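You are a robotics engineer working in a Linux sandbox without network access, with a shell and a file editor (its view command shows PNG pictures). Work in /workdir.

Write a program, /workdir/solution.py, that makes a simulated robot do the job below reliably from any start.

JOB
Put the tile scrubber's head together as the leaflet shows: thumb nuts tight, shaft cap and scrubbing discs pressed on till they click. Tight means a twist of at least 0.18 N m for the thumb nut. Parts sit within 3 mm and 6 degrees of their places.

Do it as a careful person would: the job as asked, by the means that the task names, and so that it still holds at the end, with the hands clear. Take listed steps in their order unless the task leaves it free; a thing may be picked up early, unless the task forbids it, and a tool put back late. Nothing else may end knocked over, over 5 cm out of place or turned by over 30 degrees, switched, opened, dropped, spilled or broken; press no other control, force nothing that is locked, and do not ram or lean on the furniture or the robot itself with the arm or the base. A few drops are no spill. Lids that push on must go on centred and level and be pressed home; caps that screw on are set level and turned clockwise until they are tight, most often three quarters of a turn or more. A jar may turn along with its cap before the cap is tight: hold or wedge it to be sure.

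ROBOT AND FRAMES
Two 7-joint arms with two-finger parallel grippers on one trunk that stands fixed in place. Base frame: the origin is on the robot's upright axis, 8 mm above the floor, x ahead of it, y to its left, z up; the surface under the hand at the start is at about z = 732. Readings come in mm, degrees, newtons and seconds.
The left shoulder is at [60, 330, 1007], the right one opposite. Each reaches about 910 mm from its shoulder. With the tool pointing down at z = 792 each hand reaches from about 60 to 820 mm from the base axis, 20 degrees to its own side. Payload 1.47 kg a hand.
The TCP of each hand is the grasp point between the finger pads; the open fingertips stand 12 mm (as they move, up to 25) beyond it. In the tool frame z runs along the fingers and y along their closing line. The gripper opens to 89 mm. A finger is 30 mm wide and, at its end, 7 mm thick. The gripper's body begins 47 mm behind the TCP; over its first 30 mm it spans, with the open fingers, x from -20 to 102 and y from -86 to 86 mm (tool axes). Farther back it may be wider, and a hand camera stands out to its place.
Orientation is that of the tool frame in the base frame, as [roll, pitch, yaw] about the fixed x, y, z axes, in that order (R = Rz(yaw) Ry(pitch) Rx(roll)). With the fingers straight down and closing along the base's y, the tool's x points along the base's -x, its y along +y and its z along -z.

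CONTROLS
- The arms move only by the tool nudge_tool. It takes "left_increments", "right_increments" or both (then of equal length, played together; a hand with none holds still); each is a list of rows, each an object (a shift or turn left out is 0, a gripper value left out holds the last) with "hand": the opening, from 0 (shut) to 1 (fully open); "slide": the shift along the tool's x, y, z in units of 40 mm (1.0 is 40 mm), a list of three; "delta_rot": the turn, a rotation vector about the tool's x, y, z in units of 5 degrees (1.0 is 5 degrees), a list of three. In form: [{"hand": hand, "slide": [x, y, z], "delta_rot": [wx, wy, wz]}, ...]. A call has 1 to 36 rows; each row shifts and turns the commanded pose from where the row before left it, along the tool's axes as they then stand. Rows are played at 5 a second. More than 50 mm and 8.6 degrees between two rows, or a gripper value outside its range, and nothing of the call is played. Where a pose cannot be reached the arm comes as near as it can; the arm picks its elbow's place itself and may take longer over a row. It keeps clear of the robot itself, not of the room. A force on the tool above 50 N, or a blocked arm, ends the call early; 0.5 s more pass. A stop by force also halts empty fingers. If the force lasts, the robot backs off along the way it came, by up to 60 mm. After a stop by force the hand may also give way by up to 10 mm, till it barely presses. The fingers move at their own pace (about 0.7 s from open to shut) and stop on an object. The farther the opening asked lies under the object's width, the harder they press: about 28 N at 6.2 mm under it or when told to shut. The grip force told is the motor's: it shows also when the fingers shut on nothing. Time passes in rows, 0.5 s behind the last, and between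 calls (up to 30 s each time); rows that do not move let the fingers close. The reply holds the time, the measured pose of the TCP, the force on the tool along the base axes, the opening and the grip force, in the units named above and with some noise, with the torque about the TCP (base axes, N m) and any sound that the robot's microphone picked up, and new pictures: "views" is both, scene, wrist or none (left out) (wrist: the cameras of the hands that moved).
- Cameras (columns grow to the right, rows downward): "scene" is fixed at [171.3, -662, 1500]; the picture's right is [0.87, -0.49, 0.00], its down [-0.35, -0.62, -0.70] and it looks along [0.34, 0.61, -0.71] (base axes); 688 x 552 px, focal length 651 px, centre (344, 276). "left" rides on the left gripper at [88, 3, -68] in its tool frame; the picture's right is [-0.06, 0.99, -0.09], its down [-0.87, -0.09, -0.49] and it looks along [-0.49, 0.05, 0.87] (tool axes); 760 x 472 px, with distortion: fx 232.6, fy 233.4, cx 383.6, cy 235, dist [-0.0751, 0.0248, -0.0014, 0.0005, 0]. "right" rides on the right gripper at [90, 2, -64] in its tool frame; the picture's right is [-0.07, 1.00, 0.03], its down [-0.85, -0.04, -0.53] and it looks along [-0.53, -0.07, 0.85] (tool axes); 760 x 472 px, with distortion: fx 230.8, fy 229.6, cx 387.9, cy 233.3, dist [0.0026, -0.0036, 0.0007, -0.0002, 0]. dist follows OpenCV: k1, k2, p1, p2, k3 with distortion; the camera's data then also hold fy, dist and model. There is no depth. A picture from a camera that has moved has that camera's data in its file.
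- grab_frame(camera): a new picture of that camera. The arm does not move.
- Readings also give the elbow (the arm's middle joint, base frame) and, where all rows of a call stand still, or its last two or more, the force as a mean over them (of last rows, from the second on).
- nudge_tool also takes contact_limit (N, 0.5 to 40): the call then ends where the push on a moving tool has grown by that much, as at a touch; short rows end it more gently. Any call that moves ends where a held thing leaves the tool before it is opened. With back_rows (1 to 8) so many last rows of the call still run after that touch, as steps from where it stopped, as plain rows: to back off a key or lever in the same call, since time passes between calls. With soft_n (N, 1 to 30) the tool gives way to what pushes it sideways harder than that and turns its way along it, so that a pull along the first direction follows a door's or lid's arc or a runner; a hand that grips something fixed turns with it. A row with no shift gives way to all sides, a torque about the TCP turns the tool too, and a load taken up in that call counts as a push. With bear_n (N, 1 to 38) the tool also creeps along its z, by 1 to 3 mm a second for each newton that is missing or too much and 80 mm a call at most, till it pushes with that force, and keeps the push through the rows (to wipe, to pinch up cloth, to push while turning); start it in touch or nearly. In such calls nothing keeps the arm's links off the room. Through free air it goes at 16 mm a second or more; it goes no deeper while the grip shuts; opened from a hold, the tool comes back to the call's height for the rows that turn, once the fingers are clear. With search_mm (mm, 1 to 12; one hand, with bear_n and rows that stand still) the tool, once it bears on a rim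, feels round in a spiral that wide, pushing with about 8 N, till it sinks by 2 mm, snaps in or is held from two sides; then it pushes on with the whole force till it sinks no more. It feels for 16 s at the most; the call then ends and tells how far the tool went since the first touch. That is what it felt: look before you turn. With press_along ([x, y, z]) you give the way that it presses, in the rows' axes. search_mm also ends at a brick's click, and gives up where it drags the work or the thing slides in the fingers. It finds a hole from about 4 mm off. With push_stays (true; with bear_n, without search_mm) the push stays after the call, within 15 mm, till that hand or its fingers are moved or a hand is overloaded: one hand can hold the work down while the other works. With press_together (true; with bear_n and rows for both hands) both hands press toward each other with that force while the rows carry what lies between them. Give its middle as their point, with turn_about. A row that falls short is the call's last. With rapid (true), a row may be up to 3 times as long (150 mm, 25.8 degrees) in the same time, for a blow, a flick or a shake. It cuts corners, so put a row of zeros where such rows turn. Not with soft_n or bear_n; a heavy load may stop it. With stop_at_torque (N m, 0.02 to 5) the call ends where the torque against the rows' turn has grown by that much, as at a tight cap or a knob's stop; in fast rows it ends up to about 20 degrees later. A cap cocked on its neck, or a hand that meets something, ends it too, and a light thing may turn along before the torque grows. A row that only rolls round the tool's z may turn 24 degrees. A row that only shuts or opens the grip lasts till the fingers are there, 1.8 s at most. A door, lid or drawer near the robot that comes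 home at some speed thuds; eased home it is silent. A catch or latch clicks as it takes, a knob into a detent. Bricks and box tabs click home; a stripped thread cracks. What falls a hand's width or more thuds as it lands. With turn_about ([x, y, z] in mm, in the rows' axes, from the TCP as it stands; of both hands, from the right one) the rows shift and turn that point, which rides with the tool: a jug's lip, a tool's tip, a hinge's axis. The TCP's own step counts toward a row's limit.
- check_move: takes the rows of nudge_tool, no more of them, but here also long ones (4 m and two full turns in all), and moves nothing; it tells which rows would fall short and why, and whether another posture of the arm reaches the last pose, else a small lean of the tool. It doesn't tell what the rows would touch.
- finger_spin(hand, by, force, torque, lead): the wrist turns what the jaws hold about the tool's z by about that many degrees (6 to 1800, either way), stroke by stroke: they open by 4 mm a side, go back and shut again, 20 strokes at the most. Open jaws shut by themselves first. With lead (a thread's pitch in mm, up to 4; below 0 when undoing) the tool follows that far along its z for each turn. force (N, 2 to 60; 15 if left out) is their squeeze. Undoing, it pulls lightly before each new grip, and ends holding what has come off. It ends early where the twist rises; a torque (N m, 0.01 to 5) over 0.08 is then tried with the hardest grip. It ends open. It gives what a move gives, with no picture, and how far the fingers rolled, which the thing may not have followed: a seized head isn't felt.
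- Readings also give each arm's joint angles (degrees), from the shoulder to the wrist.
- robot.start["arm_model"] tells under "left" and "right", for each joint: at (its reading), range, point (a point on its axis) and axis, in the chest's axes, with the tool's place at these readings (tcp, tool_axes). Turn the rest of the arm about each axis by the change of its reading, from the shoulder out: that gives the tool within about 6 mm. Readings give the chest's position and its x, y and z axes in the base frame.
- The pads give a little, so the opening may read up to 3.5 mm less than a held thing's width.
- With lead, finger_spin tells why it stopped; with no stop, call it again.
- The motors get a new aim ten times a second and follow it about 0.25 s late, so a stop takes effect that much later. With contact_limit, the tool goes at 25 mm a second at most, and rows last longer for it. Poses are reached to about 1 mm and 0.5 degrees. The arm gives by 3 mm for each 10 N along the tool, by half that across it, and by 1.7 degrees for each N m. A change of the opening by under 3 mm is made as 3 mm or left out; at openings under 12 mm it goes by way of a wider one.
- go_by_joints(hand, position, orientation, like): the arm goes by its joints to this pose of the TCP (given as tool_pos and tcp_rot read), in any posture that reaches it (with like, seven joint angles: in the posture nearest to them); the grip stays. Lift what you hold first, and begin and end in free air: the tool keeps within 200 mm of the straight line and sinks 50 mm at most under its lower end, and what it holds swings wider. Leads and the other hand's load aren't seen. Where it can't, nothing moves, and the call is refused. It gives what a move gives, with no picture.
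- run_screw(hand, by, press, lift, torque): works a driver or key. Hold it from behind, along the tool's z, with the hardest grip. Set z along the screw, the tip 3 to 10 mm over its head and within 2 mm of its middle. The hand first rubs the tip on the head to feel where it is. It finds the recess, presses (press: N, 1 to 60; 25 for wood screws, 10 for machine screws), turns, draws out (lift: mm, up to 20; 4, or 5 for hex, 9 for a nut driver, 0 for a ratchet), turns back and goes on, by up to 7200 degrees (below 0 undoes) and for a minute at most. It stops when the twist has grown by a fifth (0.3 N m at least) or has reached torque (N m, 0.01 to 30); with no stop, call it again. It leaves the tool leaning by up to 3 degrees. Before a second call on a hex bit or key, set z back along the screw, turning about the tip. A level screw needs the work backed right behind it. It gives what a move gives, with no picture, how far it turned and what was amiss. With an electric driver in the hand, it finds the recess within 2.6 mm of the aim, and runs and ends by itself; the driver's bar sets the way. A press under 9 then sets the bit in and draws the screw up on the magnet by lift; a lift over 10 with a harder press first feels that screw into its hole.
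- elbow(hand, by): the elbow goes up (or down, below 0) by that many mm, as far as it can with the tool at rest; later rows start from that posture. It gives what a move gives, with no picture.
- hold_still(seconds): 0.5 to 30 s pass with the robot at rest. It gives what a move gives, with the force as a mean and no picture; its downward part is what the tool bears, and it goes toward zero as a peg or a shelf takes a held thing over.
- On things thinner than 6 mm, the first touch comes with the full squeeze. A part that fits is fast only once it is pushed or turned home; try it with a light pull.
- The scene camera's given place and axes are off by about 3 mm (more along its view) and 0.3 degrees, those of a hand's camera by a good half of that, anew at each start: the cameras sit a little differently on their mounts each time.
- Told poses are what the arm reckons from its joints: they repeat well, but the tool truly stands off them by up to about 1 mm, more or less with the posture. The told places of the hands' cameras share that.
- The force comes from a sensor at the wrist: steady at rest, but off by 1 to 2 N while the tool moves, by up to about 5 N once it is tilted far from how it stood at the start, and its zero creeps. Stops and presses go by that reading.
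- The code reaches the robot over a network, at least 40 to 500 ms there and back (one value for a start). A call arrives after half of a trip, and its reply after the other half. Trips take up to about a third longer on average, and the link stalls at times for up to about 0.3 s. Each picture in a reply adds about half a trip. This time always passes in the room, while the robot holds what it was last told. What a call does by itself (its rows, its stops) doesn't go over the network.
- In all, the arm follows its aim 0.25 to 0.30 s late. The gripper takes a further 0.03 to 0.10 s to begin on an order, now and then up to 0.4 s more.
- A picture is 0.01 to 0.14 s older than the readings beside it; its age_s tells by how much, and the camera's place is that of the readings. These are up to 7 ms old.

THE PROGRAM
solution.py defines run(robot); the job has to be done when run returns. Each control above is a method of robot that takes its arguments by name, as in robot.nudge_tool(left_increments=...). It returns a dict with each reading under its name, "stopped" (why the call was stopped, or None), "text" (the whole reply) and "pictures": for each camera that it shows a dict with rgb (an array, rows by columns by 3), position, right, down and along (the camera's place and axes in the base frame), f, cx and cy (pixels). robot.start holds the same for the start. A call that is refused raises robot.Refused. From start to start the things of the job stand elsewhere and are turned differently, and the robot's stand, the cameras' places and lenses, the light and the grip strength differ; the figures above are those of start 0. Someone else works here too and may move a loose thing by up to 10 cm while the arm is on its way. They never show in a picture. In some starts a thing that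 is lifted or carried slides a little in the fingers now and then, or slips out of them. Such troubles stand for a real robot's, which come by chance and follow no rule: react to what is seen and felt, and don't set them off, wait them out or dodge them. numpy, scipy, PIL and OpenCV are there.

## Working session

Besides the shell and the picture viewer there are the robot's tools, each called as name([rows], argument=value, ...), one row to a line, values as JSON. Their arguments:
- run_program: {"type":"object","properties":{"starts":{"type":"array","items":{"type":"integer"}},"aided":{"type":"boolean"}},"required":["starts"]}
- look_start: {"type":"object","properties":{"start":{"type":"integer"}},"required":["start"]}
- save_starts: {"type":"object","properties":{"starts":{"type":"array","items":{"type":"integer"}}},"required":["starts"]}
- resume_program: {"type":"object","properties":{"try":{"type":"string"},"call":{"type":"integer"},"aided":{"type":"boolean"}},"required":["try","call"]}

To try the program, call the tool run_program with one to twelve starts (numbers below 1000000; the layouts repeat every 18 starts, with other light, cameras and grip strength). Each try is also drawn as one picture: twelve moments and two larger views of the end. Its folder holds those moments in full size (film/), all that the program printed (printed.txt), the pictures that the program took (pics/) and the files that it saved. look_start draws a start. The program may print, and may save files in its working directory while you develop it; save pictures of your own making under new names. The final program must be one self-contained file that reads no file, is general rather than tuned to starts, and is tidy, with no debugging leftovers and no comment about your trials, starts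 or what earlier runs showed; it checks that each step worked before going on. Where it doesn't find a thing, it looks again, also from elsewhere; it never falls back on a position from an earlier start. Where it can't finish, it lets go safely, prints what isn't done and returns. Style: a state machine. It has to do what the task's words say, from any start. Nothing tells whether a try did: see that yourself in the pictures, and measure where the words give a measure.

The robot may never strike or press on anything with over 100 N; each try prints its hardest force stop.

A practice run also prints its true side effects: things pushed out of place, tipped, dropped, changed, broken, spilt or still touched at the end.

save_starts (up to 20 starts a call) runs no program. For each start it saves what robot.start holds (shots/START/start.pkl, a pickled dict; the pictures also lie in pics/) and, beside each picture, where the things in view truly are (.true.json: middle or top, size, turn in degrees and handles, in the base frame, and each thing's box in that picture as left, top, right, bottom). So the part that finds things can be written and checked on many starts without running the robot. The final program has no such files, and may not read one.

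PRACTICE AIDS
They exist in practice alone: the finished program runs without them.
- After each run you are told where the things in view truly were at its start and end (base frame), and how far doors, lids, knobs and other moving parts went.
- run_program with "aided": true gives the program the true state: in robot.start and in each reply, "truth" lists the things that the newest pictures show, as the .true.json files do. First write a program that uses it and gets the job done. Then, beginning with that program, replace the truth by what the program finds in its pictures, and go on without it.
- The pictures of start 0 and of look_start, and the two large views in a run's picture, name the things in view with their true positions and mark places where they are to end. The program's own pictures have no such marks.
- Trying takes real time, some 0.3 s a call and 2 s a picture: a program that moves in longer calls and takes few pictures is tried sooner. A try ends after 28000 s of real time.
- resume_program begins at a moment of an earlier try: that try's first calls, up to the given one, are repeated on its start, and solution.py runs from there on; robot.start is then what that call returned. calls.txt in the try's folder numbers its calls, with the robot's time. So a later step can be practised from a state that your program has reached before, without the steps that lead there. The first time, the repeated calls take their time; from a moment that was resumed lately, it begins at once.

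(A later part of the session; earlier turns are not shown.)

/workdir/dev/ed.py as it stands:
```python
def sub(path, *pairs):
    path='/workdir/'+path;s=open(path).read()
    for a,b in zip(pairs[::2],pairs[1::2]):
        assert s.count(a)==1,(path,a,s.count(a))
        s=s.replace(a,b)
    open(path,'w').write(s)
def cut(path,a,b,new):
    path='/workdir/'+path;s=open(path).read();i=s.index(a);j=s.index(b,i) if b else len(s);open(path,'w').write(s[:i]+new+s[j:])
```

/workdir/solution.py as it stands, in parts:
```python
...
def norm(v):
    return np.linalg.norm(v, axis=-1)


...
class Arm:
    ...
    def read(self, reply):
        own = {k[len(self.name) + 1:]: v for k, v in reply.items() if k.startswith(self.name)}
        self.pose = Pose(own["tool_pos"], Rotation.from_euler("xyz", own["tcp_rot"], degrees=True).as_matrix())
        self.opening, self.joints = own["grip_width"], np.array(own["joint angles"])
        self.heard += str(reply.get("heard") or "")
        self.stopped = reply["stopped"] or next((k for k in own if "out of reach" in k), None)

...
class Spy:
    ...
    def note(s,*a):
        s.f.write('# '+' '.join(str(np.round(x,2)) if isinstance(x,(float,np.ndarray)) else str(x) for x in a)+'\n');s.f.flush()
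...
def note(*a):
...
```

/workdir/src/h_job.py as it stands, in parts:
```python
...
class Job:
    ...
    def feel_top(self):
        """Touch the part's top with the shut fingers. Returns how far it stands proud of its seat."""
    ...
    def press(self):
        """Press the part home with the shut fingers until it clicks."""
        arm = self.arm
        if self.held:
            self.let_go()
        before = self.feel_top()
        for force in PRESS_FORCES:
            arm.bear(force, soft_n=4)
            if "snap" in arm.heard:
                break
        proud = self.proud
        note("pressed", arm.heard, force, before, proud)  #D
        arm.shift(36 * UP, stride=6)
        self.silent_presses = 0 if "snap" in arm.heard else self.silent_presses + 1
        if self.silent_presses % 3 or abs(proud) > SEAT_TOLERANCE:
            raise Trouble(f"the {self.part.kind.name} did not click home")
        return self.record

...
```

```bash
cd /workdir && dev/mk final && awk 'length>120' solution.py; grep -n "note(\|report(\|spy\|#D\|pickle\|open(\|truth" solution.py; python3 - <<'P'
import ast,re,collections
s=open('/workdir/solution.py').read()
t=ast.parse(s)
words=collections.Counter(re.findall(r'[A-Za-z_]\w*',s))
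for n in ast.walk(t):
    if isinstance(n,(ast.FunctionDef,ast.ClassDef)) and words[n.name]<2: print('unused def',n.name)
for n in t.body:
    if isinstance(n,ast.Assign):
        for x in ast.walk(n.targets[0]):
            if isinstance(x,ast.Name) and words[x.id]<2: print('unused const',x.id)
for f in ast.walk(t):
    if isinstance(f,ast.FunctionDef):
        st={x.id for x in ast.walk(f) if isinstance(x,ast.Name) and isinstance(x.ctx,ast.Store)}|{a.arg for a in f.args.args}
        ld={x.id for x in ast.walk(f) if isinstance(x,ast.Name) and isinstance(x.ctx,ast.Load)}
        if st-ld-{'_','self'}: print(f.name,st-ld-{'_','self'})
at_st={x.attr for x in ast.walk(t) if isinstance(x,ast.Attribute) and isinstance(x.ctx,ast.Store)}
at_ld={x.attr for x in ast.walk(t) if isinstance(x,ast.Attribute) and isinstance(x.ctx,ast.Load)}
print(at_st-at_ld)
P
cat src/c_view.py src/d_fit.py src/e_find.py
```

```text
1673 solution.py
unused def __matmul__
press {'before'}
set()


# ---------------------------------------------------------------------------------------------
# Pictures, and fitting shapes to their edges
# ---------------------------------------------------------------------------------------------

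FAINT_EDGE = 0.25


def sample(image, uv):
    """Bilinear samples of an image at any array of pixel positions."""
    flat = uv.reshape(-1, 2).astype(np.float32)
    count = len(flat)
    flat = np.vstack([flat, np.zeros((512 - count % 512, 2), np.float32)]).reshape(-1, 512, 2)
    values = cv2.remap(image, flat, None, cv2.INTER_LINEAR, borderMode=cv2.BORDER_REPLICATE)
    return values.reshape(-1, *image.shape[2:])[:count].reshape(uv.shape[:-1] + image.shape[2:])


class View:
    """A picture with its camera. mount is the correction of the camera's told pose."""

    def __init__(self, picture, mount=np.zeros(6), tool=None, opening=None):
        self.rgb = np.asarray(picture["rgb"])
        axes = np.array([picture[k] for k in ("right", "down", "along")], float).T
        self.told = Pose(picture["position"], Rotation.from_matrix(axes).as_matrix())
        self.focal = np.array([picture["f"], picture.get("fy", picture["f"])])
        self.centre = np.array([picture["cx"], picture["cy"]])
        self.dist = np.asarray(picture.get("dist", np.zeros(5)), float)
        self.tool, self.blockers = tool, None
        self.remount(mount)
        self.tones = cv2.GaussianBlur(np.sqrt(self.rgb + np.float32(6)), (0, 0), 0.7)
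        self.clear = np.zeros(self.rgb.shape[:2], np.uint8)
        self.clear[4:-4, 4:-4] = 1
        if tool is not None:
            self.mask_hand(opening)

    def remount(self, mount):
        self.pose = self.told @ Pose(mount[:3], turn(mount[3:]))

    def mask_hand(self, opening):
        tip, inner = tip_reach(opening), opening / 2
        blocks = [((-15, 15), (inner, inner + 8), (-25, tip)),
                  ((-17, 17), (inner + 3, inner + 14), (-25, tip - 20)),
                  ((-20, 20), (inner + 3, inner + 40), (-45, tip - 40))]
        for block, side in itertools.product(blocks, (1, -1)):
            corners = np.array(list(itertools.product(*block))) * [1, side, 1]
            uv = self.project(self.tool.place(corners)).round().astype(np.int32)
            cv2.fillConvexPoly(self.clear, cv2.convexHull(uv), 0)
        self.clear[int(self.project(self.tool.place([0.0, 0.0, -40.0]))[1]):] = 0

    def project(self, points):
        local = self.pose.local(points)
        xy = local[..., :2] / np.maximum(local[..., 2:], 1.0)
        xy = xy * np.minimum(1, 2.6 / np.maximum(norm(xy), 1e-9))[..., None]
        x, y = xy[..., 0], xy[..., 1]
        k1, k2, p1, p2, k3 = self.dist
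        r2 = x * x + y * y
        gain = 1 + r2 * (k1 + r2 * (k2 + r2 * k3))
        bent = np.stack([x * gain + 2 * p1 * x * y + p2 * (r2 + 2 * x * x),
                         y * gain + 2 * p2 * x * y + p1 * (r2 + 2 * y * y)], -1)
        return bent * self.focal + self.centre

    def shows(self, points):
        ahead = unit(self.pose.local(points))[..., 2] > 0.45
        return ahead & (sample(self.clear, self.project(points)) > 0)

    def sees(self, points):
        """As shows, but not behind the blockers, a shape in the base frame."""
        return self.shows(points) & (~self.blockers.hides(points, self.pose.p, -1.0) if self.blockers else True)

    def outline(self, shape, pose):
        """The shape's edge points in sight: in its own frame, as pixels, and their normals."""
        points, tangents = shape.edges_seen_from(pose.local(self.pose.p))
        keep = self.sees(pose.place(points))
        points, tangents = points[keep], tangents[keep]
        uv = self.project(pose.place(points))
        along = unit(self.project(pose.place(points + 0.1 * tangents)) - uv)
        return points, uv, along[:, ::-1] * [1, -1]

    def nearest_edges(self, uv, normals, reach):
        """For each pixel the offset along its normal to the best edge, and that edge's weight."""
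        steps = np.arange(-reach - 1, reach + 1.01, 0.5)
        lines = uv[:, None] + steps[:, None] * normals[:, None]
        aside = (normals[:, ::-1] * [1, -1])[:, None]
        left, middle, right = (sample(self.tones, lines + k * aside) for k in (-1, 0, 1))
        profile = (left + middle + right) / 3
        across = norm(profile[:, 2:] - profile[:, :-2])
        skew = norm(right - left)[:, 2:-2] / 2
        before, here, after = across[:, :-2], across[:, 1:-1], across[:, 2:]
        strength = here ** 2 / (here ** 2 + 2 * skew ** 2 + FAINT_EDGE ** 2)
        strength *= (here >= before) & (here > after)
        offsets = steps[2:-2]
        best = np.argmax(strength * np.sqrt(here) * np.exp(-(offsets / reach) ** 2), 1)
        a, b, c, weight = (v[np.arange(len(uv)), best] for v in (before, here, after, strength))
        peak = np.clip((c - a) / np.maximum(2 * b - a - c, 1e-6), -1, 1)
        return offsets[best] + 0.25 * peak, weight

    @cached_property
    def grain(self):
        """Per pixel the direction of its edge, as a vector at twice the angle, and that edge's weight."""
        dx, dy = (cv2.Sobel(self.tones, cv2.CV_32F, k, 1 - k, scale=1 / 8) for k in (1, 0))
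        terms = np.stack([dx * dx - dy * dy, 2 * dx * dy, dx * dx + dy * dy], -1).sum(2)
        return terms / (terms[..., 2:] + np.float32(FAINT_EDGE ** 2 + 15 * np.median(terms[::4, ::4, 2])))

    def agreement(self, shape, pose, shifts):
        """How well the edges run along the shape's outline, for each shift of its pose."""
        points, _, normals = self.outline(shape, pose)
        if len(points) < 12:
            return np.zeros(len(shifts))
        few = slice(None, None, 1 + len(points) // 80)
        x, y = normals[few].T
        grain = sample(self.grain, self.project(pose.place(points[few]) + shifts[:, None]))
        return np.mean(grain[..., 0] * (x * x - y * y) + grain[..., 1] * 2 * x * y, 1)

    def footprint(self, hulls):
        """Mask of the pixels that these sets of points cover."""
        mask = np.zeros_like(self.clear)
        for hull in hulls:
            if self.shows(hull).any():
                cv2.fillConvexPoly(mask, cv2.convexHull(self.project(hull).round().astype(np.int32)), 1)
        return mask

    def worth(self, points):
        """How well this picture shows these places: the nearer the better."""
        return self.shows(points) * (200 / norm(points - self.pose.p)) ** 4


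def tip_reach(opening):
    """How far the fingertips stand beyond the TCP."""
    return float(np.interp(opening, [0, 14, 26, 40, 56, 70, 89], [24.1, 24.7, 24.7, 23.7, 21.5, 18.6, 12.3]))


SHIFT, SPIN, ON_PIN, ON_GROUND, LEVEL, FREE = (0, 1, 2), (5,), (2, 5), (0, 1, 5), (0, 1, 2, 5), (0, 1, 2, 3, 4, 5)
MOUNT_PLAY = np.array([2.0, 2.0, 3.0, 0.2, 0.2, 0.2])


def fit(shape, pose, views, free=FREE, reaches=(4, 3, 2, 1.5, 1.5), mount=None):
    """Draw a pose onto the edges in the views.

    free lists the components of Pose.changed that may vary. A given camera mount is refined in
    place along with the pose. Returns the pose and the share of its outline that lies on edges.
    """
    free = [k for k in free if k < 5 or shape.period]
    stiffness = np.concatenate([np.full(len(free), 0.05), [] if mount is None else 4 / MOUNT_PLAY ** 2])
    size = len(stiffness)

    def varied(step):
        change = np.zeros(6)
        change[free] = step[:len(free)]
        return pose.changed(np.concatenate([change[:3], pose.R @ change[3:]]))

    def misses(step):
        trial, parts = varied(step), []
        for view, points, edges, normals in matches:
            if mount is not None:
                view.remount(mount + step[-6:])
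            parts.append(np.sum((view.project(trial.place(points)) - edges) * normals, 1))
        return np.concatenate(parts)

    for reach in reaches:
        matches, weights = [], []
        for view in views:
            points, uv, normals = view.outline(shape, pose)
            offsets, weight = view.nearest_edges(uv, normals, reach)
            matches.append((view, points, uv + offsets[:, None] * normals, normals))
            weights.extend(weight)
        if len(weights) < 12:
            return pose, 0.0
        step, weights = np.zeros(size), np.array(weights)
        base = misses(step)
        slopes = np.array([(misses(0.01 * e) - base) / 0.01 for e in np.eye(size)]).reshape(size, len(base)).T
        strain = stiffness * np.concatenate([np.zeros(len(free)), [] if mount is None else mount])
        for _ in range(6):
            trust = weights / (1 + ((base + slopes @ step) / (0.35 * reach)) ** 2)
            weighted = slopes.T * trust
            step = -np.linalg.solve(weighted @ slopes + np.diag(stiffness), weighted @ base + strain)
        remaining = misses(step)
        pose = varied(step)
        if mount is not None:
            mount += step[-6:]
    return pose, float(np.mean(weights * np.exp(-(remaining / 1.2) ** 2)))


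def best_fit(shape, guesses, views, free=FREE, keep=3):
    """The best fit from several first guesses; only the most promising ones are followed up."""
    rough = sorted((fit(shape, g, views, free, (4, 2)) for g in guesses), key=lambda f: -f[1])
    return max((fit(shape, pose, views, free, (3, 2, 1.5, 1.5)) for pose, _ in rough[:keep]), key=lambda f: f[1])


def spun(shape, pose, count=4):
    """Guesses that differ by a turn about the shape's axis."""
    spins = np.arange(count) * shape.period / count if shape.period else [0]
    return [pose @ standing(np.zeros(3), spin) for spin in spins]


def scattered(pose, step, heights=(0,)):
    """Guesses a step aside from this pose, at each of these heights over it."""
    return [pose.shifted(way) for way in itertools.product((0, step, -step), (0, step, -step), heights)]


def calibrate(views, mount, rough):
    """Fit the bare housing and correct the camera's mount. The first view is one from above."""
    pose, _ = best_fit(HOUSING, spun(HOUSING, rough, 30), views[:1], SPIN)
    pose = standing(pose.p, wrap(pose.spin, HOUSING.period))
    seen_at = [best_fit(HOUSING, scattered(pose, 3.5, (0, 3.5, -3.5)), [view], SHIFT)[0].p - pose.p for view in views]
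    terms = np.vstack([np.hstack([np.eye(3), -view.told.R]) for view in views] + [0.2 * np.eye(6)[3:]])
    answer = np.linalg.lstsq(terms, np.concatenate([*seen_at, np.zeros(3)]), rcond=None)[0]
    mount[:3] += answer[3:]
    for view in views:
        view.remount(mount)
    return fit(HOUSING, pose.shifted(answer[:3]), views, LEVEL, mount=mount)


def ground_grid(xs, ys, z):
    return np.stack(np.broadcast_arrays(xs[:, None], ys[None, :], float(z)), -1)


def find_red_ring(views, heights):
    """Rough pose of the housing, and the share of its rim that shows red in the best view."""
    step = 3.0
    xs, ys = np.arange(150, 900, step), np.arange(-550, 550, step)
    radii = norm(ground_grid(np.arange(-30, 31) * step, np.arange(-30, 31) * step, 0))
    ring, inside = np.abs(radii - RIM_RADIUS + 2) < 4, radii < 55
    kernel = ring / ring.sum() - inside / inside.sum()
    best = (-1.0, None, 0.0)
    for z in heights:
        grid = ground_grid(xs, ys, z + RIM_HEIGHT)
        votes = []
        for view in views:
            tones = sample(view.tones, view.project(grid))
            red = (tones[..., 0] > 1.22 * tones[..., 1:].max(-1)) & view.shows(grid)
            votes.append(cv2.filter2D(red.astype(np.float32), -1, kernel, borderType=cv2.BORDER_CONSTANT))
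        total = np.sum(votes, 0)
        cell = np.unravel_index(np.argmax(total), total.shape)
        if total[cell] > best[0]:
            best = (total[cell], standing(at_height(grid[cell], z)), max(v[cell] for v in votes))
    return best[1:]


def find_rim(view, rough):
    """The housing's place from its rim, in a view from above."""
    ring, _ = find_red_ring([view], rough.p[2] + np.arange(-20, 31, 5))
    return best_fit(RIM, scattered(ring, 2.5, range(-20, 33, 4)), [view], SHIFT)[0]
```

```bash
cd /workdir && python3 - <<'P'
exec(open('dev/ed.py').read())
sub('src/h_job.py', "        before = self.feel_top()\n", "        self.feel_top()\n", 'note("pressed", arm.heard, force, before, proud)', 'note("pressed", arm.heard, force, proud)')
P
dev/mk final && cp solution.py dev/final_030.py && md5sum solution.py
```

```text
1673 solution.py
d92fcbe45125f406b9adef7ec6fa9579  solution.py
```

run_program(starts=[160,161,162,163,164,165,166,167,168,169,170,171])

```text
start 160: the simulator could not run this start; take another

start 161: the simulator could not run this start; take another

start 162: the simulator could not run this start; take another

start 163: the simulator could not run this start; take another

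start 164: the simulator could not run this start; take another

start 165: the simulator could not run this start; take another

start 166: the simulator could not run this start; take another

start 167: the simulator could not run this start; take another

start 168: the simulator could not run this start; take another

start 169: the simulator could not run this start; take another

start 170: the simulator could not run this start; take another

start 171: the simulator could not run this start; take another
```

```bash
cd /workdir; df -h /workdir /tmp; du -sh runs shots 2>/dev/null; free -m; ls runs | tail -5; ps aux --sort=-%cpu | head -5
```

```text
Filesystem      Size  Used Avail Use% Mounted on
/dev/vda        252G   14G   68G  17% /
/dev/vda        252G   14G   68G  17% /
12G	runs
249M	shots
               total        used        free      shared  buff/cache   available
Mem:            3984         391        3570          13         293        3593
Swap:              0           0           0
030_start167
030_start168
030_start169
030_start170
030_start171
USER       PID %CPU %MEM    VSZ   RSS TTY      STAT START   TIME COMMAND
root      9761  0.6  0.0      0     0 ?        I    17:51   1:15 [kdamond.0]
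root         1  0.4  0.3  66772 13928 ?        S<Ll 02:26   4:59 /process_api --firecracker-init --addr 0.0.0.0:2024 --max-ws-buffer-size 32768 --block-local-connections --log-vsock-port 5002 --control-vsock-port 5001 --listen-vsock-port 2024 --tcp-readiness-only --auth-required
root     11504  0.0  0.0      0     0 ?        I    20:32   0:00 [kworker/1:2-cgroup_pidlist_destroy]
```

```bash
cd /workdir; md5sum solution.py dev/final_030.py; ls -la runs/030_start160 runs/030_start171; tail -n 5 runs/030_start160/*.txt 2>/dev/null
```

```text
d92fcbe45125f406b9adef7ec6fa9579  solution.py
d92fcbe45125f406b9adef7ec6fa9579  dev/final_030.py
runs/030_start160:
total 136
drwxr-xr-x   4 agent agent  4096 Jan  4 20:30 .
drwxr-xr-x 145 agent agent  4096 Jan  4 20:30 ..
drwxr-xr-x   2 agent agent 28672 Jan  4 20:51 .link
drwxr-xr-x   2 agent agent 12288 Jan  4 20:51 pics
-rw-r--r--   1 agent agent    65 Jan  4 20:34 printed.txt
-rw-r--r--   1 agent agent 81635 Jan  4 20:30 solution.py

runs/030_start171:
total 136
drwxr-xr-x   4 agent agent  4096 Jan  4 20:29 .
drwxr-xr-x 145 agent agent  4096 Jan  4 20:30 ..
drwxr-xr-x   2 agent agent 28672 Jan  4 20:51 .link
drwxr-xr-x   2 agent agent 12288 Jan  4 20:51 pics
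-rw-r--r--   1 agent agent   170 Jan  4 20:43 printed.txt
-rw-r--r--   1 agent agent 81635 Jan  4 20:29 solution.py
pick: the shaft cap has moved
approach: something has been moved
```

run_program(starts=[172,173,174,175,176,177,178,179,180,181,182,183])

```text
start 172: the program ran to its end; ended at 1252 s after 479 calls; force stops 0; side effects: none; picture: runs/031_start172/film.png
truly, at the start (base frame, mm): brass pinion middle [484.0, -367.0, 770.0], turned 16.0 degrees; gear cover middle [671.0, -350.0, 771.0], turned -157.0 degrees; bronze bush middle [490.0, -95.0, 770.0], turned -152.0 degrees; nylon gear middle [483.0, -266.0, 776.0], turned 0.0 degrees; bronze bush middle [672.0, 206.0, 770.0], turned 42.0 degrees; nylon gear middle [613.0, 142.0, 776.0], turned -20.0 degrees; bronze bush middle [663.0, 316.0, 770.0], turned -97.0 degrees; nylon gear middle [478.0, -190.0, 776.0], turned -141.0 degrees; shaft cap middle [452.0, -81.0, 765.0], turned 6.0 degrees; thumb nut middle [462.0, 287.0, 767.0], turned 36.0 degrees; scrubbing disc middle [584.0, 249.0, 775.0], turned -175.0 degrees; thumb nut middle [420.0, 239.0, 767.0], turned 65.0 degrees; scrubbing disc middle [492.0, 86.0, 775.0], turned 54.0 degrees; thumb nut middle [439.0, 179.0, 767.0], turned -142.0 degrees; scrubbing disc middle [728.0, 144.0, 775.0], turned 122.0 degrees; scrubber housing middle [647.0, -49.0, 795.0], turned -84.0 degrees
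truly, at the end (base frame, mm): gear cover middle [622.0, -51.0, 825.0], turned -84.0 degrees; nylon gear middle [604.0, -90.0, 813.0], turned 25.0 degrees; thumb nut middle [557.0, -59.0, 825.0], turned 40.0 degrees; scrubbing disc middle [596.0, -17.0, 835.0], turned 145.0 degrees; thumb nut middle [647.0, 7.0, 825.0], turned 121.0 degrees; scrubbing disc middle [664.0, -47.0, 835.0], turned 14.0 degrees; thumb nut middle [659.0, -104.0, 825.0], turned -38.0 degrees; scrubbing disc middle [604.0, -90.0, 835.0], turned 162.0 degrees
pick: the pinion has moved
approach: something has been moved
pick: the thumb nut is not in the grip as it should be

start 173: the program ran to its end; ended at 1306 s after 500 calls; force stops 0; side effects: none; picture: runs/031_start173/film.png
truly, at the start (base frame, mm): brass pinion middle [449.0, 58.0, 765.0], turned 163.0 degrees; gear cover middle [637.0, -292.0, 765.0], turned 26.0 degrees; bronze bush middle [562.0, 309.0, 765.0], turned -158.0 degrees; nylon gear middle [637.0, 80.0, 771.0], turned 164.0 degrees; bronze bush middle [472.0, 206.0, 765.0], turned -91.0 degrees; nylon gear middle [561.0, -404.0, 771.0], turned -111.0 degrees; bronze bush middle [765.0, 240.0, 765.0], turned 165.0 degrees; nylon gear middle [492.0, -132.0, 771.0], turned 48.0 degrees; shaft cap middle [532.0, -186.0, 760.0], turned -158.0 degrees; thumb nut middle [589.0, 123.0, 762.0], turned -31.0 degrees; scrubbing disc middle [461.0, -221.0, 769.0], turned -59.0 degrees; thumb nut middle [720.0, 68.0, 762.0], turned -68.0 degrees; scrubbing disc middle [680.0, 253.0, 769.0], turned -75.0 degrees; thumb nut middle [533.0, 239.0, 762.0], turned -103.0 degrees; scrubbing disc middle [754.0, 177.0, 769.0], turned -5.0 degrees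; scrubber housing middle [647.0, -60.0, 789.0], turned -92.0 degrees
truly, at the end (base frame, mm): gear cover middle [621.0, -59.0, 819.0], turned 28.0 degrees; nylon gear middle [662.0, -61.0, 808.0], turned 47.0 degrees; thumb nut middle [556.0, -57.0, 820.0], turned 132.0 degrees; scrubbing disc middle [598.0, -94.0, 829.0], turned 41.0 degrees; thumb nut middle [651.0, -115.0, 820.0], turned -9.0 degrees; scrubbing disc middle [601.0, -22.0, 829.0], turned -16.0 degrees; thumb nut middle [654.0, -5.0, 820.0], turned -48.0 degrees; scrubbing disc middle [662.0, -61.0, 829.0], turned 135.0 degrees

start 174: the program ran to its end; ended at 1284 s after 493 calls; force stops 0; side effects: none; picture: runs/031_start174/film.png
truly, at the start (base frame, mm): brass pinion middle [604.0, 138.0, 766.0], turned 41.0 degrees; gear cover middle [512.0, -318.0, 766.0], turned 145.0 degrees; bronze bush middle [373.0, 47.0, 766.0], turned -105.0 degrees; nylon gear middle [509.0, 81.0, 772.0], turned 42.0 degrees; bronze bush middle [346.0, 97.0, 766.0], turned -163.0 degrees; nylon gear middle [613.0, 229.0, 772.0], turned 80.0 degrees; bronze bush middle [455.0, 242.0, 766.0], turned 25.0 degrees; nylon gear middle [340.0, -286.0, 772.0], turned -36.0 degrees; shaft cap middle [354.0, -166.0, 761.0], turned -20.0 degrees; thumb nut middle [333.0, 267.0, 754.0], turned -156.0 degrees; scrubbing disc middle [363.0, -434.0, 770.0], turned -82.0 degrees; thumb nut middle [328.0, -24.0, 763.0], turned -2.0 degrees; scrubbing disc middle [329.0, -100.0, 770.0], turned -51.0 degrees; thumb nut middle [509.0, 266.0, 763.0], turned 35.0 degrees; scrubbing disc middle [517.0, 150.0, 770.0], turned 115.0 degrees; scrubber housing middle [519.0, -92.0, 790.0], turned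 -94.0 degrees
truly, at the end (base frame, mm): gear cover middle [491.0, -89.0, 820.0], turned 146.0 degrees; nylon gear middle [471.0, -51.0, 809.0], turned 56.0 degrees; thumb nut middle [427.0, -85.0, 821.0], turned -41.0 degrees; scrubbing disc middle [532.0, -93.0, 830.0], turned -52.0 degrees; thumb nut middle [518.0, -147.0, 821.0], turned 101.0 degrees; scrubbing disc middle [467.0, -125.0, 830.0], turned -90.0 degrees; thumb nut middle [526.0, -36.0, 821.0], turned 78.0 degrees; scrubbing disc middle [471.0, -51.0, 830.0], turned 64.0 degrees; scrubber housing middle [517.0, -91.0, 790.0], turned -94.0 degrees; tile scrubber board middle [478.0, -89.0, 765.0], turned -94.0 degrees
pick: the scrubbing disc has moved
approach: something has been moved

start 175: the program ran to its end; ended at 1233 s after 508 calls; force stops 0; side effects: none; picture: runs/031_start175/film.png
truly, at the start (base frame, mm): brass pinion middle [442.0, 375.0, 754.0], turned 152.0 degrees; gear cover middle [647.0, -156.0, 754.0], turned 106.0 degrees; bronze bush middle [575.0, 394.0, 754.0], turned 73.0 degrees; nylon gear middle [584.0, 298.0, 760.0], turned 146.0 degrees; bronze bush middle [661.0, 400.0, 754.0], turned 50.0 degrees; nylon gear middle [528.0, 247.0, 760.0], turned -62.0 degrees; bronze bush middle [728.0, 264.0, 754.0], turned 118.0 degrees; nylon gear middle [700.0, 464.0, 760.0], turned 154.0 degrees; shaft cap middle [635.0, 470.0, 749.0], turned 87.0 degrees; thumb nut middle [593.0, 473.0, 751.0], turned -129.0 degrees; scrubbing disc middle [430.0, -1.0, 754.0], turned -39.0 degrees; thumb nut middle [505.0, 421.0, 751.0], turned 166.0 degrees; scrubbing disc middle [439.0, 110.0, 758.0], turned -48.0 degrees; thumb nut middle [415.0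, 233.0, 741.0], turned 72.0 degrees; scrubbing disc middle [484.0, -257.0, 758.0], turned -72.0 degrees; scrubber housing middle [638.0, 107.0, 778.0], turned -86.0 degrees
truly, at the end (base frame, mm): gear cover middle [612.0, 106.0, 808.0], turned 154.0 degrees; nylon gear middle [588.0, 141.0, 797.0], turned -65.0 degrees; thumb nut middle [548.0, 101.0, 809.0], turned -75.0 degrees; scrubbing disc middle [588.0, 141.0, 818.0], turned -80.0 degrees; thumb nut middle [640.0, 164.0, 809.0], turned 146.0 degrees; scrubbing disc middle [654.0, 109.0, 818.0], turned -30.0 degrees; thumb nut middle [648.0, 53.0, 809.0], turned 132.0 degrees; scrubbing disc middle [594.0, 68.0, 818.0], turned -53.0 degrees

start 176: the program ran to its end; ended at 1272 s after 493 calls; force stops 0; side effects: none; picture: runs/031_start176/film.png
truly, at the start (base frame, mm): brass pinion middle [303.0, 62.0, 771.0], turned -178.0 degrees; gear cover middle [450.0, -168.0, 772.0], turned 161.0 degrees; bronze bush middle [475.0, 287.0, 771.0], turned -73.0 degrees; nylon gear middle [265.0, -260.0, 777.0], turned -156.0 degrees; bronze bush middle [353.0, 475.0, 757.0], turned -26.0 degrees; nylon gear middle [473.0, 430.0, 777.0], turned -57.0 degrees; bronze bush middle [424.0, 184.0, 771.0], turned -95.0 degrees; nylon gear middle [601.0, 321.0, 773.0], turned 13.0 degrees; shaft cap middle [358.0, -108.0, 766.0], turned -18.0 degrees; thumb nut middle [278.0, 431.0, 768.0], turned 157.0 degrees; scrubbing disc middle [290.0, -8.0, 776.0], turned -67.0 degrees; thumb nut middle [370.0, 242.0, 768.0], turned 114.0 degrees; scrubbing disc middle [265.0, -125.0, 776.0], turned 98.0 degrees; thumb nut middle [386.0, 437.0, 768.0], turned -27.0 degrees; scrubbing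 disc middle [301.0, 262.0, 776.0], turned -145.0 degrees; scrubber housing middle [460.0, 58.0, 796.0], turned -91.0 degrees
truly, at the end (base frame, mm): gear cover middle [434.0, 60.0, 826.0], turned 149.0 degrees; nylon gear middle [413.0, 96.0, 814.0], turned -92.0 degrees; thumb nut middle [465.0, 3.0, 826.0], turned -80.0 degrees; scrubbing disc middle [476.0, 58.0, 836.0], turned -66.0 degrees; thumb nut middle [370.0, 61.0, 826.0], turned 165.0 degrees; scrubbing disc middle [412.0, 23.0, 836.0], turned 128.0 degrees; thumb nut middle [467.0, 113.0, 826.0], turned 27.0 degrees; scrubbing disc middle [413.0, 96.0, 836.0], turned 125.0 degrees; scrubber housing middle [460.0, 58.0, 796.0], turned -91.0 degrees

start 177: the program ran to its end; ended at 1186 s after 480 calls; force stops 0; side effects: none; picture: runs/031_start177/film.png
truly, at the start (base frame, mm): brass pinion middle [315.0, -24.0, 771.0], turned 65.0 degrees; gear cover middle [514.0, -320.0, 772.0], turned -11.0 degrees; bronze bush middle [385.0, 288.0, 771.0], turned 87.0 degrees; nylon gear middle [454.0, 135.0, 777.0], turned 20.0 degrees; bronze bush middle [306.0, 257.0, 771.0], turned 77.0 degrees; nylon gear middle [349.0, -137.0, 777.0], turned -172.0 degrees; bronze bush middle [581.0, 298.0, 771.0], turned -93.0 degrees; nylon gear middle [483.0, 330.0, 777.0], turned -56.0 degrees; shaft cap middle [574.0, 99.0, 766.0], turned -105.0 degrees; thumb nut middle [286.0, 38.0, 760.0], turned -130.0 degrees; scrubbing disc middle [333.0, -307.0, 776.0], turned 8.0 degrees; thumb nut middle [472.0, 189.0, 768.0], turned -128.0 degrees; scrubbing disc middle [562.0, 183.0, 776.0], turned 82.0 degrees; thumb nut middle [314.0, 115.0, 768.0], turned -58.0 degrees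; scrubbing disc middle [299.0, -392.0, 776.0], turned -32.0 degrees; scrubber housing middle [495.0, -37.0, 796.0], turned -92.0 degrees
truly, at the end (base frame, mm): gear cover middle [469.0, -36.0, 826.0], turned 28.0 degrees; nylon gear middle [511.0, -38.0, 814.0], turned 17.0 degrees; nylon gear middle [448.0, 1.0, 814.0], turned -96.0 degrees; thumb nut middle [499.0, -93.0, 826.0], turned -111.0 degrees; scrubbing disc middle [446.0, -72.0, 836.0], turned 88.0 degrees; thumb nut middle [502.0, 17.0, 826.0], turned -87.0 degrees; scrubbing disc middle [448.0, 1.0, 836.0], turned 22.0 degrees; thumb nut middle [404.0, -35.0, 826.0], turned -24.0 degrees; scrubbing disc middle [511.0, -38.0, 836.0], turned -71.0 degrees
truly, parts that move: teal card box right side turns from 90 (shut) to 0 (open) degrees: 0 at the start, 0 to 0 on the way, 0 at the end; teal card box right back ear turns from 90 (shut) to 0 (open) degrees: 0 at the start, 0 to 0 on the way, 0 at the end; teal card box right lid wing turns from 90 (shut) to 0 (open) degrees: 0 at the start, 0 to 0 on the way, 0 at the end

start 178: the program ran to its end; ended at 1362 s after 587 calls; force stops 0; side effects: none; picture: runs/031_start178/film.png
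truly, at the start (base frame, mm): brass pinion middle [467.0, 129.0, 759.0], turned -43.0 degrees; gear cover middle [590.0, -395.0, 760.0], turned 44.0 degrees; bronze bush middle [413.0, 61.0, 752.0], turned 84.0 degrees; nylon gear middle [458.0, -394.0, 765.0], turned 168.0 degrees; bronze bush middle [471.0, 28.0, 759.0], turned -179.0 degrees; nylon gear middle [701.0, 1.0, 765.0], turned 147.0 degrees; bronze bush middle [504.0, 7.0, 759.0], turned 45.0 degrees; nylon gear middle [599.0, 171.0, 765.0], turned 126.0 degrees; shaft cap middle [408.0, -27.0, 742.0], turned -150.0 degrees; thumb nut middle [433.0, -227.0, 756.0], turned -138.0 degrees; scrubbing disc middle [456.0, -280.0, 764.0], turned 62.0 degrees; thumb nut middle [718.0, 124.0, 756.0], turned -108.0 degrees; scrubbing disc middle [593.0, -37.0, 764.0], turned -156.0 degrees; thumb nut middle [502.0, 203.0, 756.0], turned -83.0 degrees; scrubbing disc middle [348.0, -542.0, 760.0], turned -92.0 degrees; scrubber housing middle [603.0, -187.0, 784.0], turned -96.0 degrees
truly, at the end (base frame, mm): gear cover middle [576.0, -184.0, 814.0], turned 23.0 degrees; nylon gear middle [551.0, -218.0, 802.0], turned -165.0 degrees; nylon gear middle [618.0, -189.0, 802.0], turned 178.0 degrees; nylon gear middle [559.0, -145.0, 802.0], turned 107.0 degrees; thumb nut middle [601.0, -242.0, 814.0], turned -134.0 degrees; scrubbing disc middle [618.0, -189.0, 824.0], turned 11.0 degrees; thumb nut middle [512.0, -176.0, 814.0], turned -115.0 degrees; scrubbing disc middle [559.0, -145.0, 824.0], turned 104.0 degrees; thumb nut middle [614.0, -132.0, 814.0], turned 22.0 degrees; scrubbing disc middle [551.0, -218.0, 824.0], turned -73.0 degrees; scrubber housing middle [602.0, -187.0, 784.0], turned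 -97.0 degrees; tile scrubber board middle [561.0, -182.0, 759.0], turned -96.0 degrees

start 179: the program ran to its end; ended at 1404 s after 547 calls; force stops 0; side effects: none; picture: runs/031_start179/film.png
truly, at the start (base frame, mm): brass pinion middle [607.0, 41.0, 762.0], turned 27.0 degrees; gear cover middle [527.0, -409.0, 762.0], turned -47.0 degrees; bronze bush middle [478.0, 54.0, 762.0], turned 174.0 degrees; nylon gear middle [486.0, -5.0, 768.0], turned 103.0 degrees; bronze bush middle [489.0, 138.0, 762.0], turned -177.0 degrees; nylon gear middle [309.0, -383.0, 768.0], turned -145.0 degrees; bronze bush middle [343.0, 88.0, 762.0], turned 55.0 degrees; nylon gear middle [380.0, 211.0, 768.0], turned 26.0 degrees; shaft cap middle [313.0, -104.0, 757.0], turned 154.0 degrees; thumb nut middle [289.0, 169.0, 751.0], turned -150.0 degrees; scrubbing disc middle [318.0, -157.0, 766.0], turned 126.0 degrees; thumb nut middle [338.0, 37.0, 759.0], turned -118.0 degrees; scrubbing disc middle [519.0, 234.0, 766.0], turned 91.0 degrees; thumb nut middle [441.0, 268.0, 751.0], turned 3.0 degrees; scrubbing disc middle [296.0, -521.0, 766.0], turned -47.0 degrees; scrubber housing middle [491.0, -137.0, 786.0], turned -92.0 degrees
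truly, at the end (base frame, mm): gear cover middle [465.0, -136.0, 816.0], turned -92.0 degrees; nylon gear middle [444.0, -99.0, 805.0], turned 3.0 degrees; thumb nut middle [400.0, -134.0, 817.0], turned 115.0 degrees; scrubbing disc middle [442.0, -171.0, 826.0], turned 136.0 degrees; thumb nut middle [494.0, -193.0, 817.0], turned -15.0 degrees; scrubbing disc middle [444.0, -99.0, 826.0], turned 51.0 degrees; thumb nut middle [498.0, -82.0, 817.0], turned -123.0 degrees; scrubbing disc middle [506.0, -137.0, 826.0], turned 73.0 degrees; scrubber housing middle [490.0, -137.0, 786.0], turned -92.0 degrees; tile scrubber board middle [450.0, -136.0, 761.0], turned -92.0 degrees
truly, parts that move: teal card box right front ear turns from 90 (shut) to 0 (open) degrees: -0 at the start, -0 to -0 on the way, -0 at the end; teal card box right side turns from 90 (shut) to 0 (open) degrees: 0 at the start, 0 to 0 on the way, 0 at the end

start 180: the program ran to its end; ended at 1114 s after 456 calls; force stops 0; side effects: none; picture: runs/031_start180/film.png
truly, at the start (base frame, mm): brass pinion middle [395.0, 279.0, 755.0], turned 0.0 degrees; gear cover middle [579.0, -208.0, 756.0], turned 81.0 degrees; bronze bush middle [438.0, 323.0, 755.0], turned 176.0 degrees; nylon gear middle [457.0, -240.0, 761.0], turned 87.0 degrees; bronze bush middle [640.0, 296.0, 755.0], turned 140.0 degrees; nylon gear middle [623.0, 213.0, 761.0], turned -133.0 degrees; bronze bush middle [478.0, 348.0, 755.0], turned 34.0 degrees; nylon gear middle [385.0, -131.0, 761.0], turned -179.0 degrees; shaft cap middle [401.0, -198.0, 750.0], turned -70.0 degrees; thumb nut middle [406.0, 200.0, 752.0], turned 73.0 degrees; scrubbing disc middle [562.0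, 326.0, 760.0], turned -84.0 degrees; thumb nut middle [522.0, 232.0, 752.0], turned -156.0 degrees; scrubbing disc middle [392.0, -33.0, 760.0], turned -101.0 degrees; thumb nut middle [586.0, 145.0, 752.0], turned 126.0 degrees; scrubbing disc middle [459.0, -390.0, 760.0], turned -154.0 degrees; scrubber housing middle [563.0, -4.0, 780.0], turned -85.0 degrees
truly, at the end (base frame, mm): gear cover middle [535.0, -6.0, 810.0], turned 156.0 degrees; nylon gear middle [511.0, 28.0, 798.0], turned -158.0 degrees; thumb nut middle [573.0, -58.0, 810.0], turned 116.0 degrees; scrubbing disc middle [511.0, 28.0, 820.0], turned -125.0 degrees; thumb nut middle [562.0, 52.0, 810.0], turned -102.0 degrees; scrubbing disc middle [518.0, -44.0, 820.0], turned -60.0 degrees; thumb nut middle [472.0, -12.0, 810.0], turned 158.0 degrees; scrubbing disc middle [578.0, -2.0, 820.0], turned 155.0 degrees

start 181: the program ran to its end; ended at 1261 s after 477 calls; force stops 0; side effects: none; picture: runs/031_start181/film.png
truly, at the start (base frame, mm): brass pinion middle [343.0, 329.0, 768.0], turned -149.0 degrees; gear cover middle [585.0, -322.0, 769.0], turned -56.0 degrees; bronze bush middle [564.0, -133.0, 768.0], turned 29.0 degrees; nylon gear middle [463.0, 250.0, 774.0], turned -151.0 degrees; bronze bush middle [368.0, 164.0, 768.0], turned -134.0 degrees; nylon gear middle [310.0, 73.0, 771.0], turned 165.0 degrees; bronze bush middle [482.0, 184.0, 768.0], turned -49.0 degrees; nylon gear middle [403.0, -270.0, 774.0], turned 85.0 degrees; shaft cap middle [551.0, 270.0, 763.0], turned 169.0 degrees; thumb nut middle [568.0, 299.0, 765.0], turned 115.0 degrees; scrubbing disc middle [476.0, 332.0, 773.0], turned 64.0 degrees; thumb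 nut middle [495.0, 128.0, 765.0], turned 120.0 degrees; scrubbing disc middle [355.0, -80.0, 773.0], turned 31.0 degrees; thumb nut middle [365.0, 211.0, 765.0], turned 0.0 degrees; scrubbing disc middle [362.0, -169.0, 773.0], turned -34.0 degrees; scrubber housing middle [531.0, -30.0, 793.0], turned -86.0 degrees
truly, at the end (base frame, mm): gear cover middle [504.0, -33.0, 823.0], turned 35.0 degrees; nylon gear middle [479.0, 2.0, 811.0], turned 149.0 degrees; thumb nut middle [531.0, 25.0, 823.0], turned 168.0 degrees; scrubbing disc middle [479.0, 2.0, 833.0], turned -19.0 degrees; thumb nut middle [540.0, -85.0, 823.0], turned 132.0 degrees; scrubbing disc middle [485.0, -71.0, 833.0], turned -9.0 degrees; thumb nut middle [440.0, -38.0, 823.0], turned 164.0 degrees; scrubbing disc middle [544.0, -29.0, 833.0], turned -63.0 degrees

start 182: the program ran to its end; ended at 1218 s after 471 calls; force stops 0; side effects: none; picture: runs/031_start182/film.png
truly, at the start (base frame, mm): brass pinion middle [394.0, 35.0, 760.0], turned -55.0 degrees; gear cover middle [645.0, -114.0, 760.0], turned 61.0 degrees; bronze bush middle [436.0, 379.0, 760.0], turned -65.0 degrees; nylon gear middle [399.0, -25.0, 766.0], turned -179.0 degrees; bronze bush middle [479.0, 415.0, 760.0], turned 105.0 degrees; nylon gear middle [416.0, -141.0, 766.0], turned -25.0 degrees; bronze bush middle [397.0, 421.0, 760.0], turned 36.0 degrees; nylon gear middle [411.0, 106.0, 766.0], turned -55.0 degrees; shaft cap middle [394.0, 201.0, 755.0], turned 62.0 degrees; thumb nut middle [441.0, 443.0, 757.0], turned 135.0 degrees; scrubbing disc middle [554.0, 312.0, 764.0], turned -179.0 degrees; thumb nut middle [594.0, 457.0, 757.0], turned -132.0 degrees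; scrubbing disc middle [628.0, 398.0, 764.0], turned -152.0 degrees; thumb nut middle [418.0, 320.0, 757.0], turned 6.0 degrees; scrubbing disc middle [667.0, 248.0, 764.0], turned -163.0 degrees; scrubber housing middle [589.0, 74.0, 784.0], turned -87.0 degrees
truly, at the end (base frame, mm): gear cover middle [564.0, 72.0, 814.0], turned 33.0 degrees; nylon gear middle [605.0, 74.0, 803.0], turned -160.0 degrees; thumb nut middle [499.0, 68.0, 815.0], turned -171.0 degrees; scrubbing disc middle [541.0, 107.0, 824.0], turned 80.0 degrees; thumb nut middle [598.0, 18.0, 815.0], turned -171.0 degrees; scrubbing disc middle [544.0, 34.0, 824.0], turned 114.0 degrees; thumb nut middle [592.0, 129.0, 815.0], turned 71.0 degrees; scrubbing disc middle [605.0, 74.0, 824.0], turned 157.0 degrees

start 183: the program ran to its end; ended at 1093 s after 426 calls; force stops 0; side effects: none; picture: runs/031_start183/film.png
truly, at the start (base frame, mm): brass pinion middle [500.0, 370.0, 768.0], turned 1.0 degrees; gear cover middle [701.0, -266.0, 769.0], turned 63.0 degrees; bronze bush middle [464.0, 308.0, 768.0], turned -31.0 degrees; nylon gear middle [508.0, -400.0, 774.0], turned -57.0 degrees; bronze bush middle [686.0, 146.0, 768.0], turned 7.0 degrees; nylon gear middle [542.0, -236.0, 774.0], turned -6.0 degrees; bronze bush middle [656.0, 244.0, 768.0], turned -113.0 degrees; nylon gear middle [636.0, 335.0, 774.0], turned -154.0 degrees; shaft cap middle [698.0, -115.0, 763.0], turned -34.0 degrees; thumb nut middle [721.0, 262.0, 765.0], turned 172.0 degrees; scrubbing disc middle [478.0, -82.0, 773.0], turned 151.0 degrees; thumb nut middle [450.0, 139.0, 765.0], turned 165.0 degrees; scrubbing disc middle [458.0, 10.0, 773.0], turned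 84.0 degrees; thumb nut middle [424.0, 352.0, 765.0], turned 125.0 degrees; scrubbing disc middle [582.0, 177.0, 773.0], turned 14.0 degrees; scrubber housing middle [644.0, -2.0, 793.0], turned -84.0 degrees
truly, at the end (base frame, mm): gear cover middle [618.0, -4.0, 823.0], turned 35.0 degrees; nylon gear middle [660.0, 0.0, 811.0], turned 20.0 degrees; thumb nut middle [645.0, 54.0, 823.0], turned -16.0 degrees; scrubbing disc middle [601.0, -41.0, 833.0], turned -99.0 degrees; thumb nut middle [655.0, -56.0, 823.0], turned -91.0 degrees; scrubbing disc middle [660.0, 0.0, 833.0], turned 75.0 degrees; thumb nut middle [554.0, -9.0, 823.0], turned 176.0 degrees; scrubbing disc middle [593.0, 31.0, 833.0], turned 4.0 degrees
```

```bash
cd /workdir && md5sum solution.py; grep -c "" runs/031_*/printed.txt; grep -l "Not fitted" runs/031_*/printed.txt; ls runs/031_start172 runs/031_start172/film; python3 - <<'P'
import numpy as np
# housing z at the start; cover (x,y,z,turn); nuts; discs  -- true end positions as reported
D={172:(795,(622,-51,825,-84),[(557,-59,825),(647,7,825),(659,-104,825)],[(596,-17,835),(664,-47,835),(604,-90,835)]),
173:(789,(621,-59,819,28),[(556,-57,820),(651,-115,820),(654,-5,820)],[(598,-94,829),(601,-22,829),(662,-61,829)]),
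174:(790,(491,-89,820,146),[(427,-85,821),(518,-147,821),(526,-36,821)],[(532,-93,830),(467,-125,830),(471,-51,830)]),
175:(778,(612,106,808,154),[(548,101,809),(640,164,809),(648,53,809)],[(588,141,818),(654,109,818),(594,68,818)]),
176:(796,(434,60,826,149),[(465,3,826),(370,61,826),(467,113,826)],[(476,58,836),(412,23,836),(413,96,836)]),
177:(796,(469,-36,826,28),[(499,-93,826),(502,17,826),(404,-35,826)],[(446,-72,836),(448,1,836),(511,-38,836)]),
178:(784,(576,-184,814,23),[(601,-242,814),(512,-176,814),(614,-132,814)],[(618,-189,824),(559,-145,824),(551,-218,824)]),
179:(786,(465,-136,816,-92),[(400,-134,817),(494,-193,817),(498,-82,817)],[(442,-171,826),(444,-99,826),(506,-137,826)]),
180:(780,(535,-6,810,156),[(573,-58,810),(562,52,810),(472,-12,810)],[(511,28,820),(518,-44,820),(578,-2,820)]),
181:(793,(504,-33,823,35),[(531,25,823),(540,-85,823),(440,-38,823)],[(479,2,833),(485,-71,833),(544,-29,833)]),
182:(784,(564,72,814,33),[(499,68,815),(598,18,815),(592,129,815)],[(541,107,824),(544,34,824),(605,74,824)]),
183:(793,(618,-4,823,35),[(645,54,823),(655,-56,823),(554,-9,823)],[(601,-41,833),(660,0,833),(593,31,833)])}
for k,(h,c,N,Ds) in D.items():
    def err(P,r,a0,dz):
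        a=np.radians(c[3]+a0+np.arange(3)*120)
        T=np.c_[c[0]+r*np.cos(a),c[1]+r*np.sin(a),np.full(3,c[2]+dz)]
        return max(np.linalg.norm(T-p,axis=1).min() for p in P)
    print(k,'cover dz',c[2]-h,'worst nut %.1f'%err(N,64,60,0.5),'worst disc %.1f'%err(Ds,42,0,10))
P
python3 - <<'P'
import glob
from PIL import Image, ImageDraw
fs=sorted(glob.glob('/workdir/runs/031_*/film.png'))
print(Image.open(fs[0]).size)
P
```

```text
d92fcbe45125f406b9adef7ec6fa9579  solution.py
runs/031_start172/printed.txt:3
runs/031_start173/printed.txt:0
runs/031_start174/printed.txt:2
runs/031_start175/printed.txt:0
runs/031_start176/printed.txt:0
runs/031_start177/printed.txt:0
runs/031_start178/printed.txt:0
runs/031_start179/printed.txt:0
runs/031_start180/printed.txt:0
runs/031_start181/printed.txt:0
runs/031_start182/printed.txt:0
runs/031_start183/printed.txt:0
runs/031_start172:
calls.txt
film
film.png
pics
printed.txt
solution.py

runs/031_start172/film:
00_0s.png
01_44s.png
02_71s.png
03_126s.png
04_178s.png
05_250s.png
06_309s.png
07_426s.png
08_656s.png
09_888s.png
10_1076s.png
11_1252s.png
172 cover dz 30 worst nut 34.5 worst disc 22.6
173 cover dz 30 worst nut 33.2 worst disc 22.6
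174 cover dz 30 worst nut 34.2 worst disc 22.6
175 cover dz 30 worst nut 33.0 worst disc 21.7
176 cover dz 30 worst nut 33.9 worst disc 23.0
177 cover dz 30 worst nut 33.5 worst disc 22.3
178 cover dz 30 worst nut 33.4 worst disc 21.7
179 cover dz 30 worst nut 34.2 worst disc 22.6
180 cover dz 30 worst nut 34.2 worst disc 22.6
181 cover dz 30 worst nut 33.8 worst disc 23.0
182 cover dz 30 worst nut 34.0 worst disc 22.5
183 cover dz 30 worst nut 33.8 worst disc 21.6
(1280, 1000)
```

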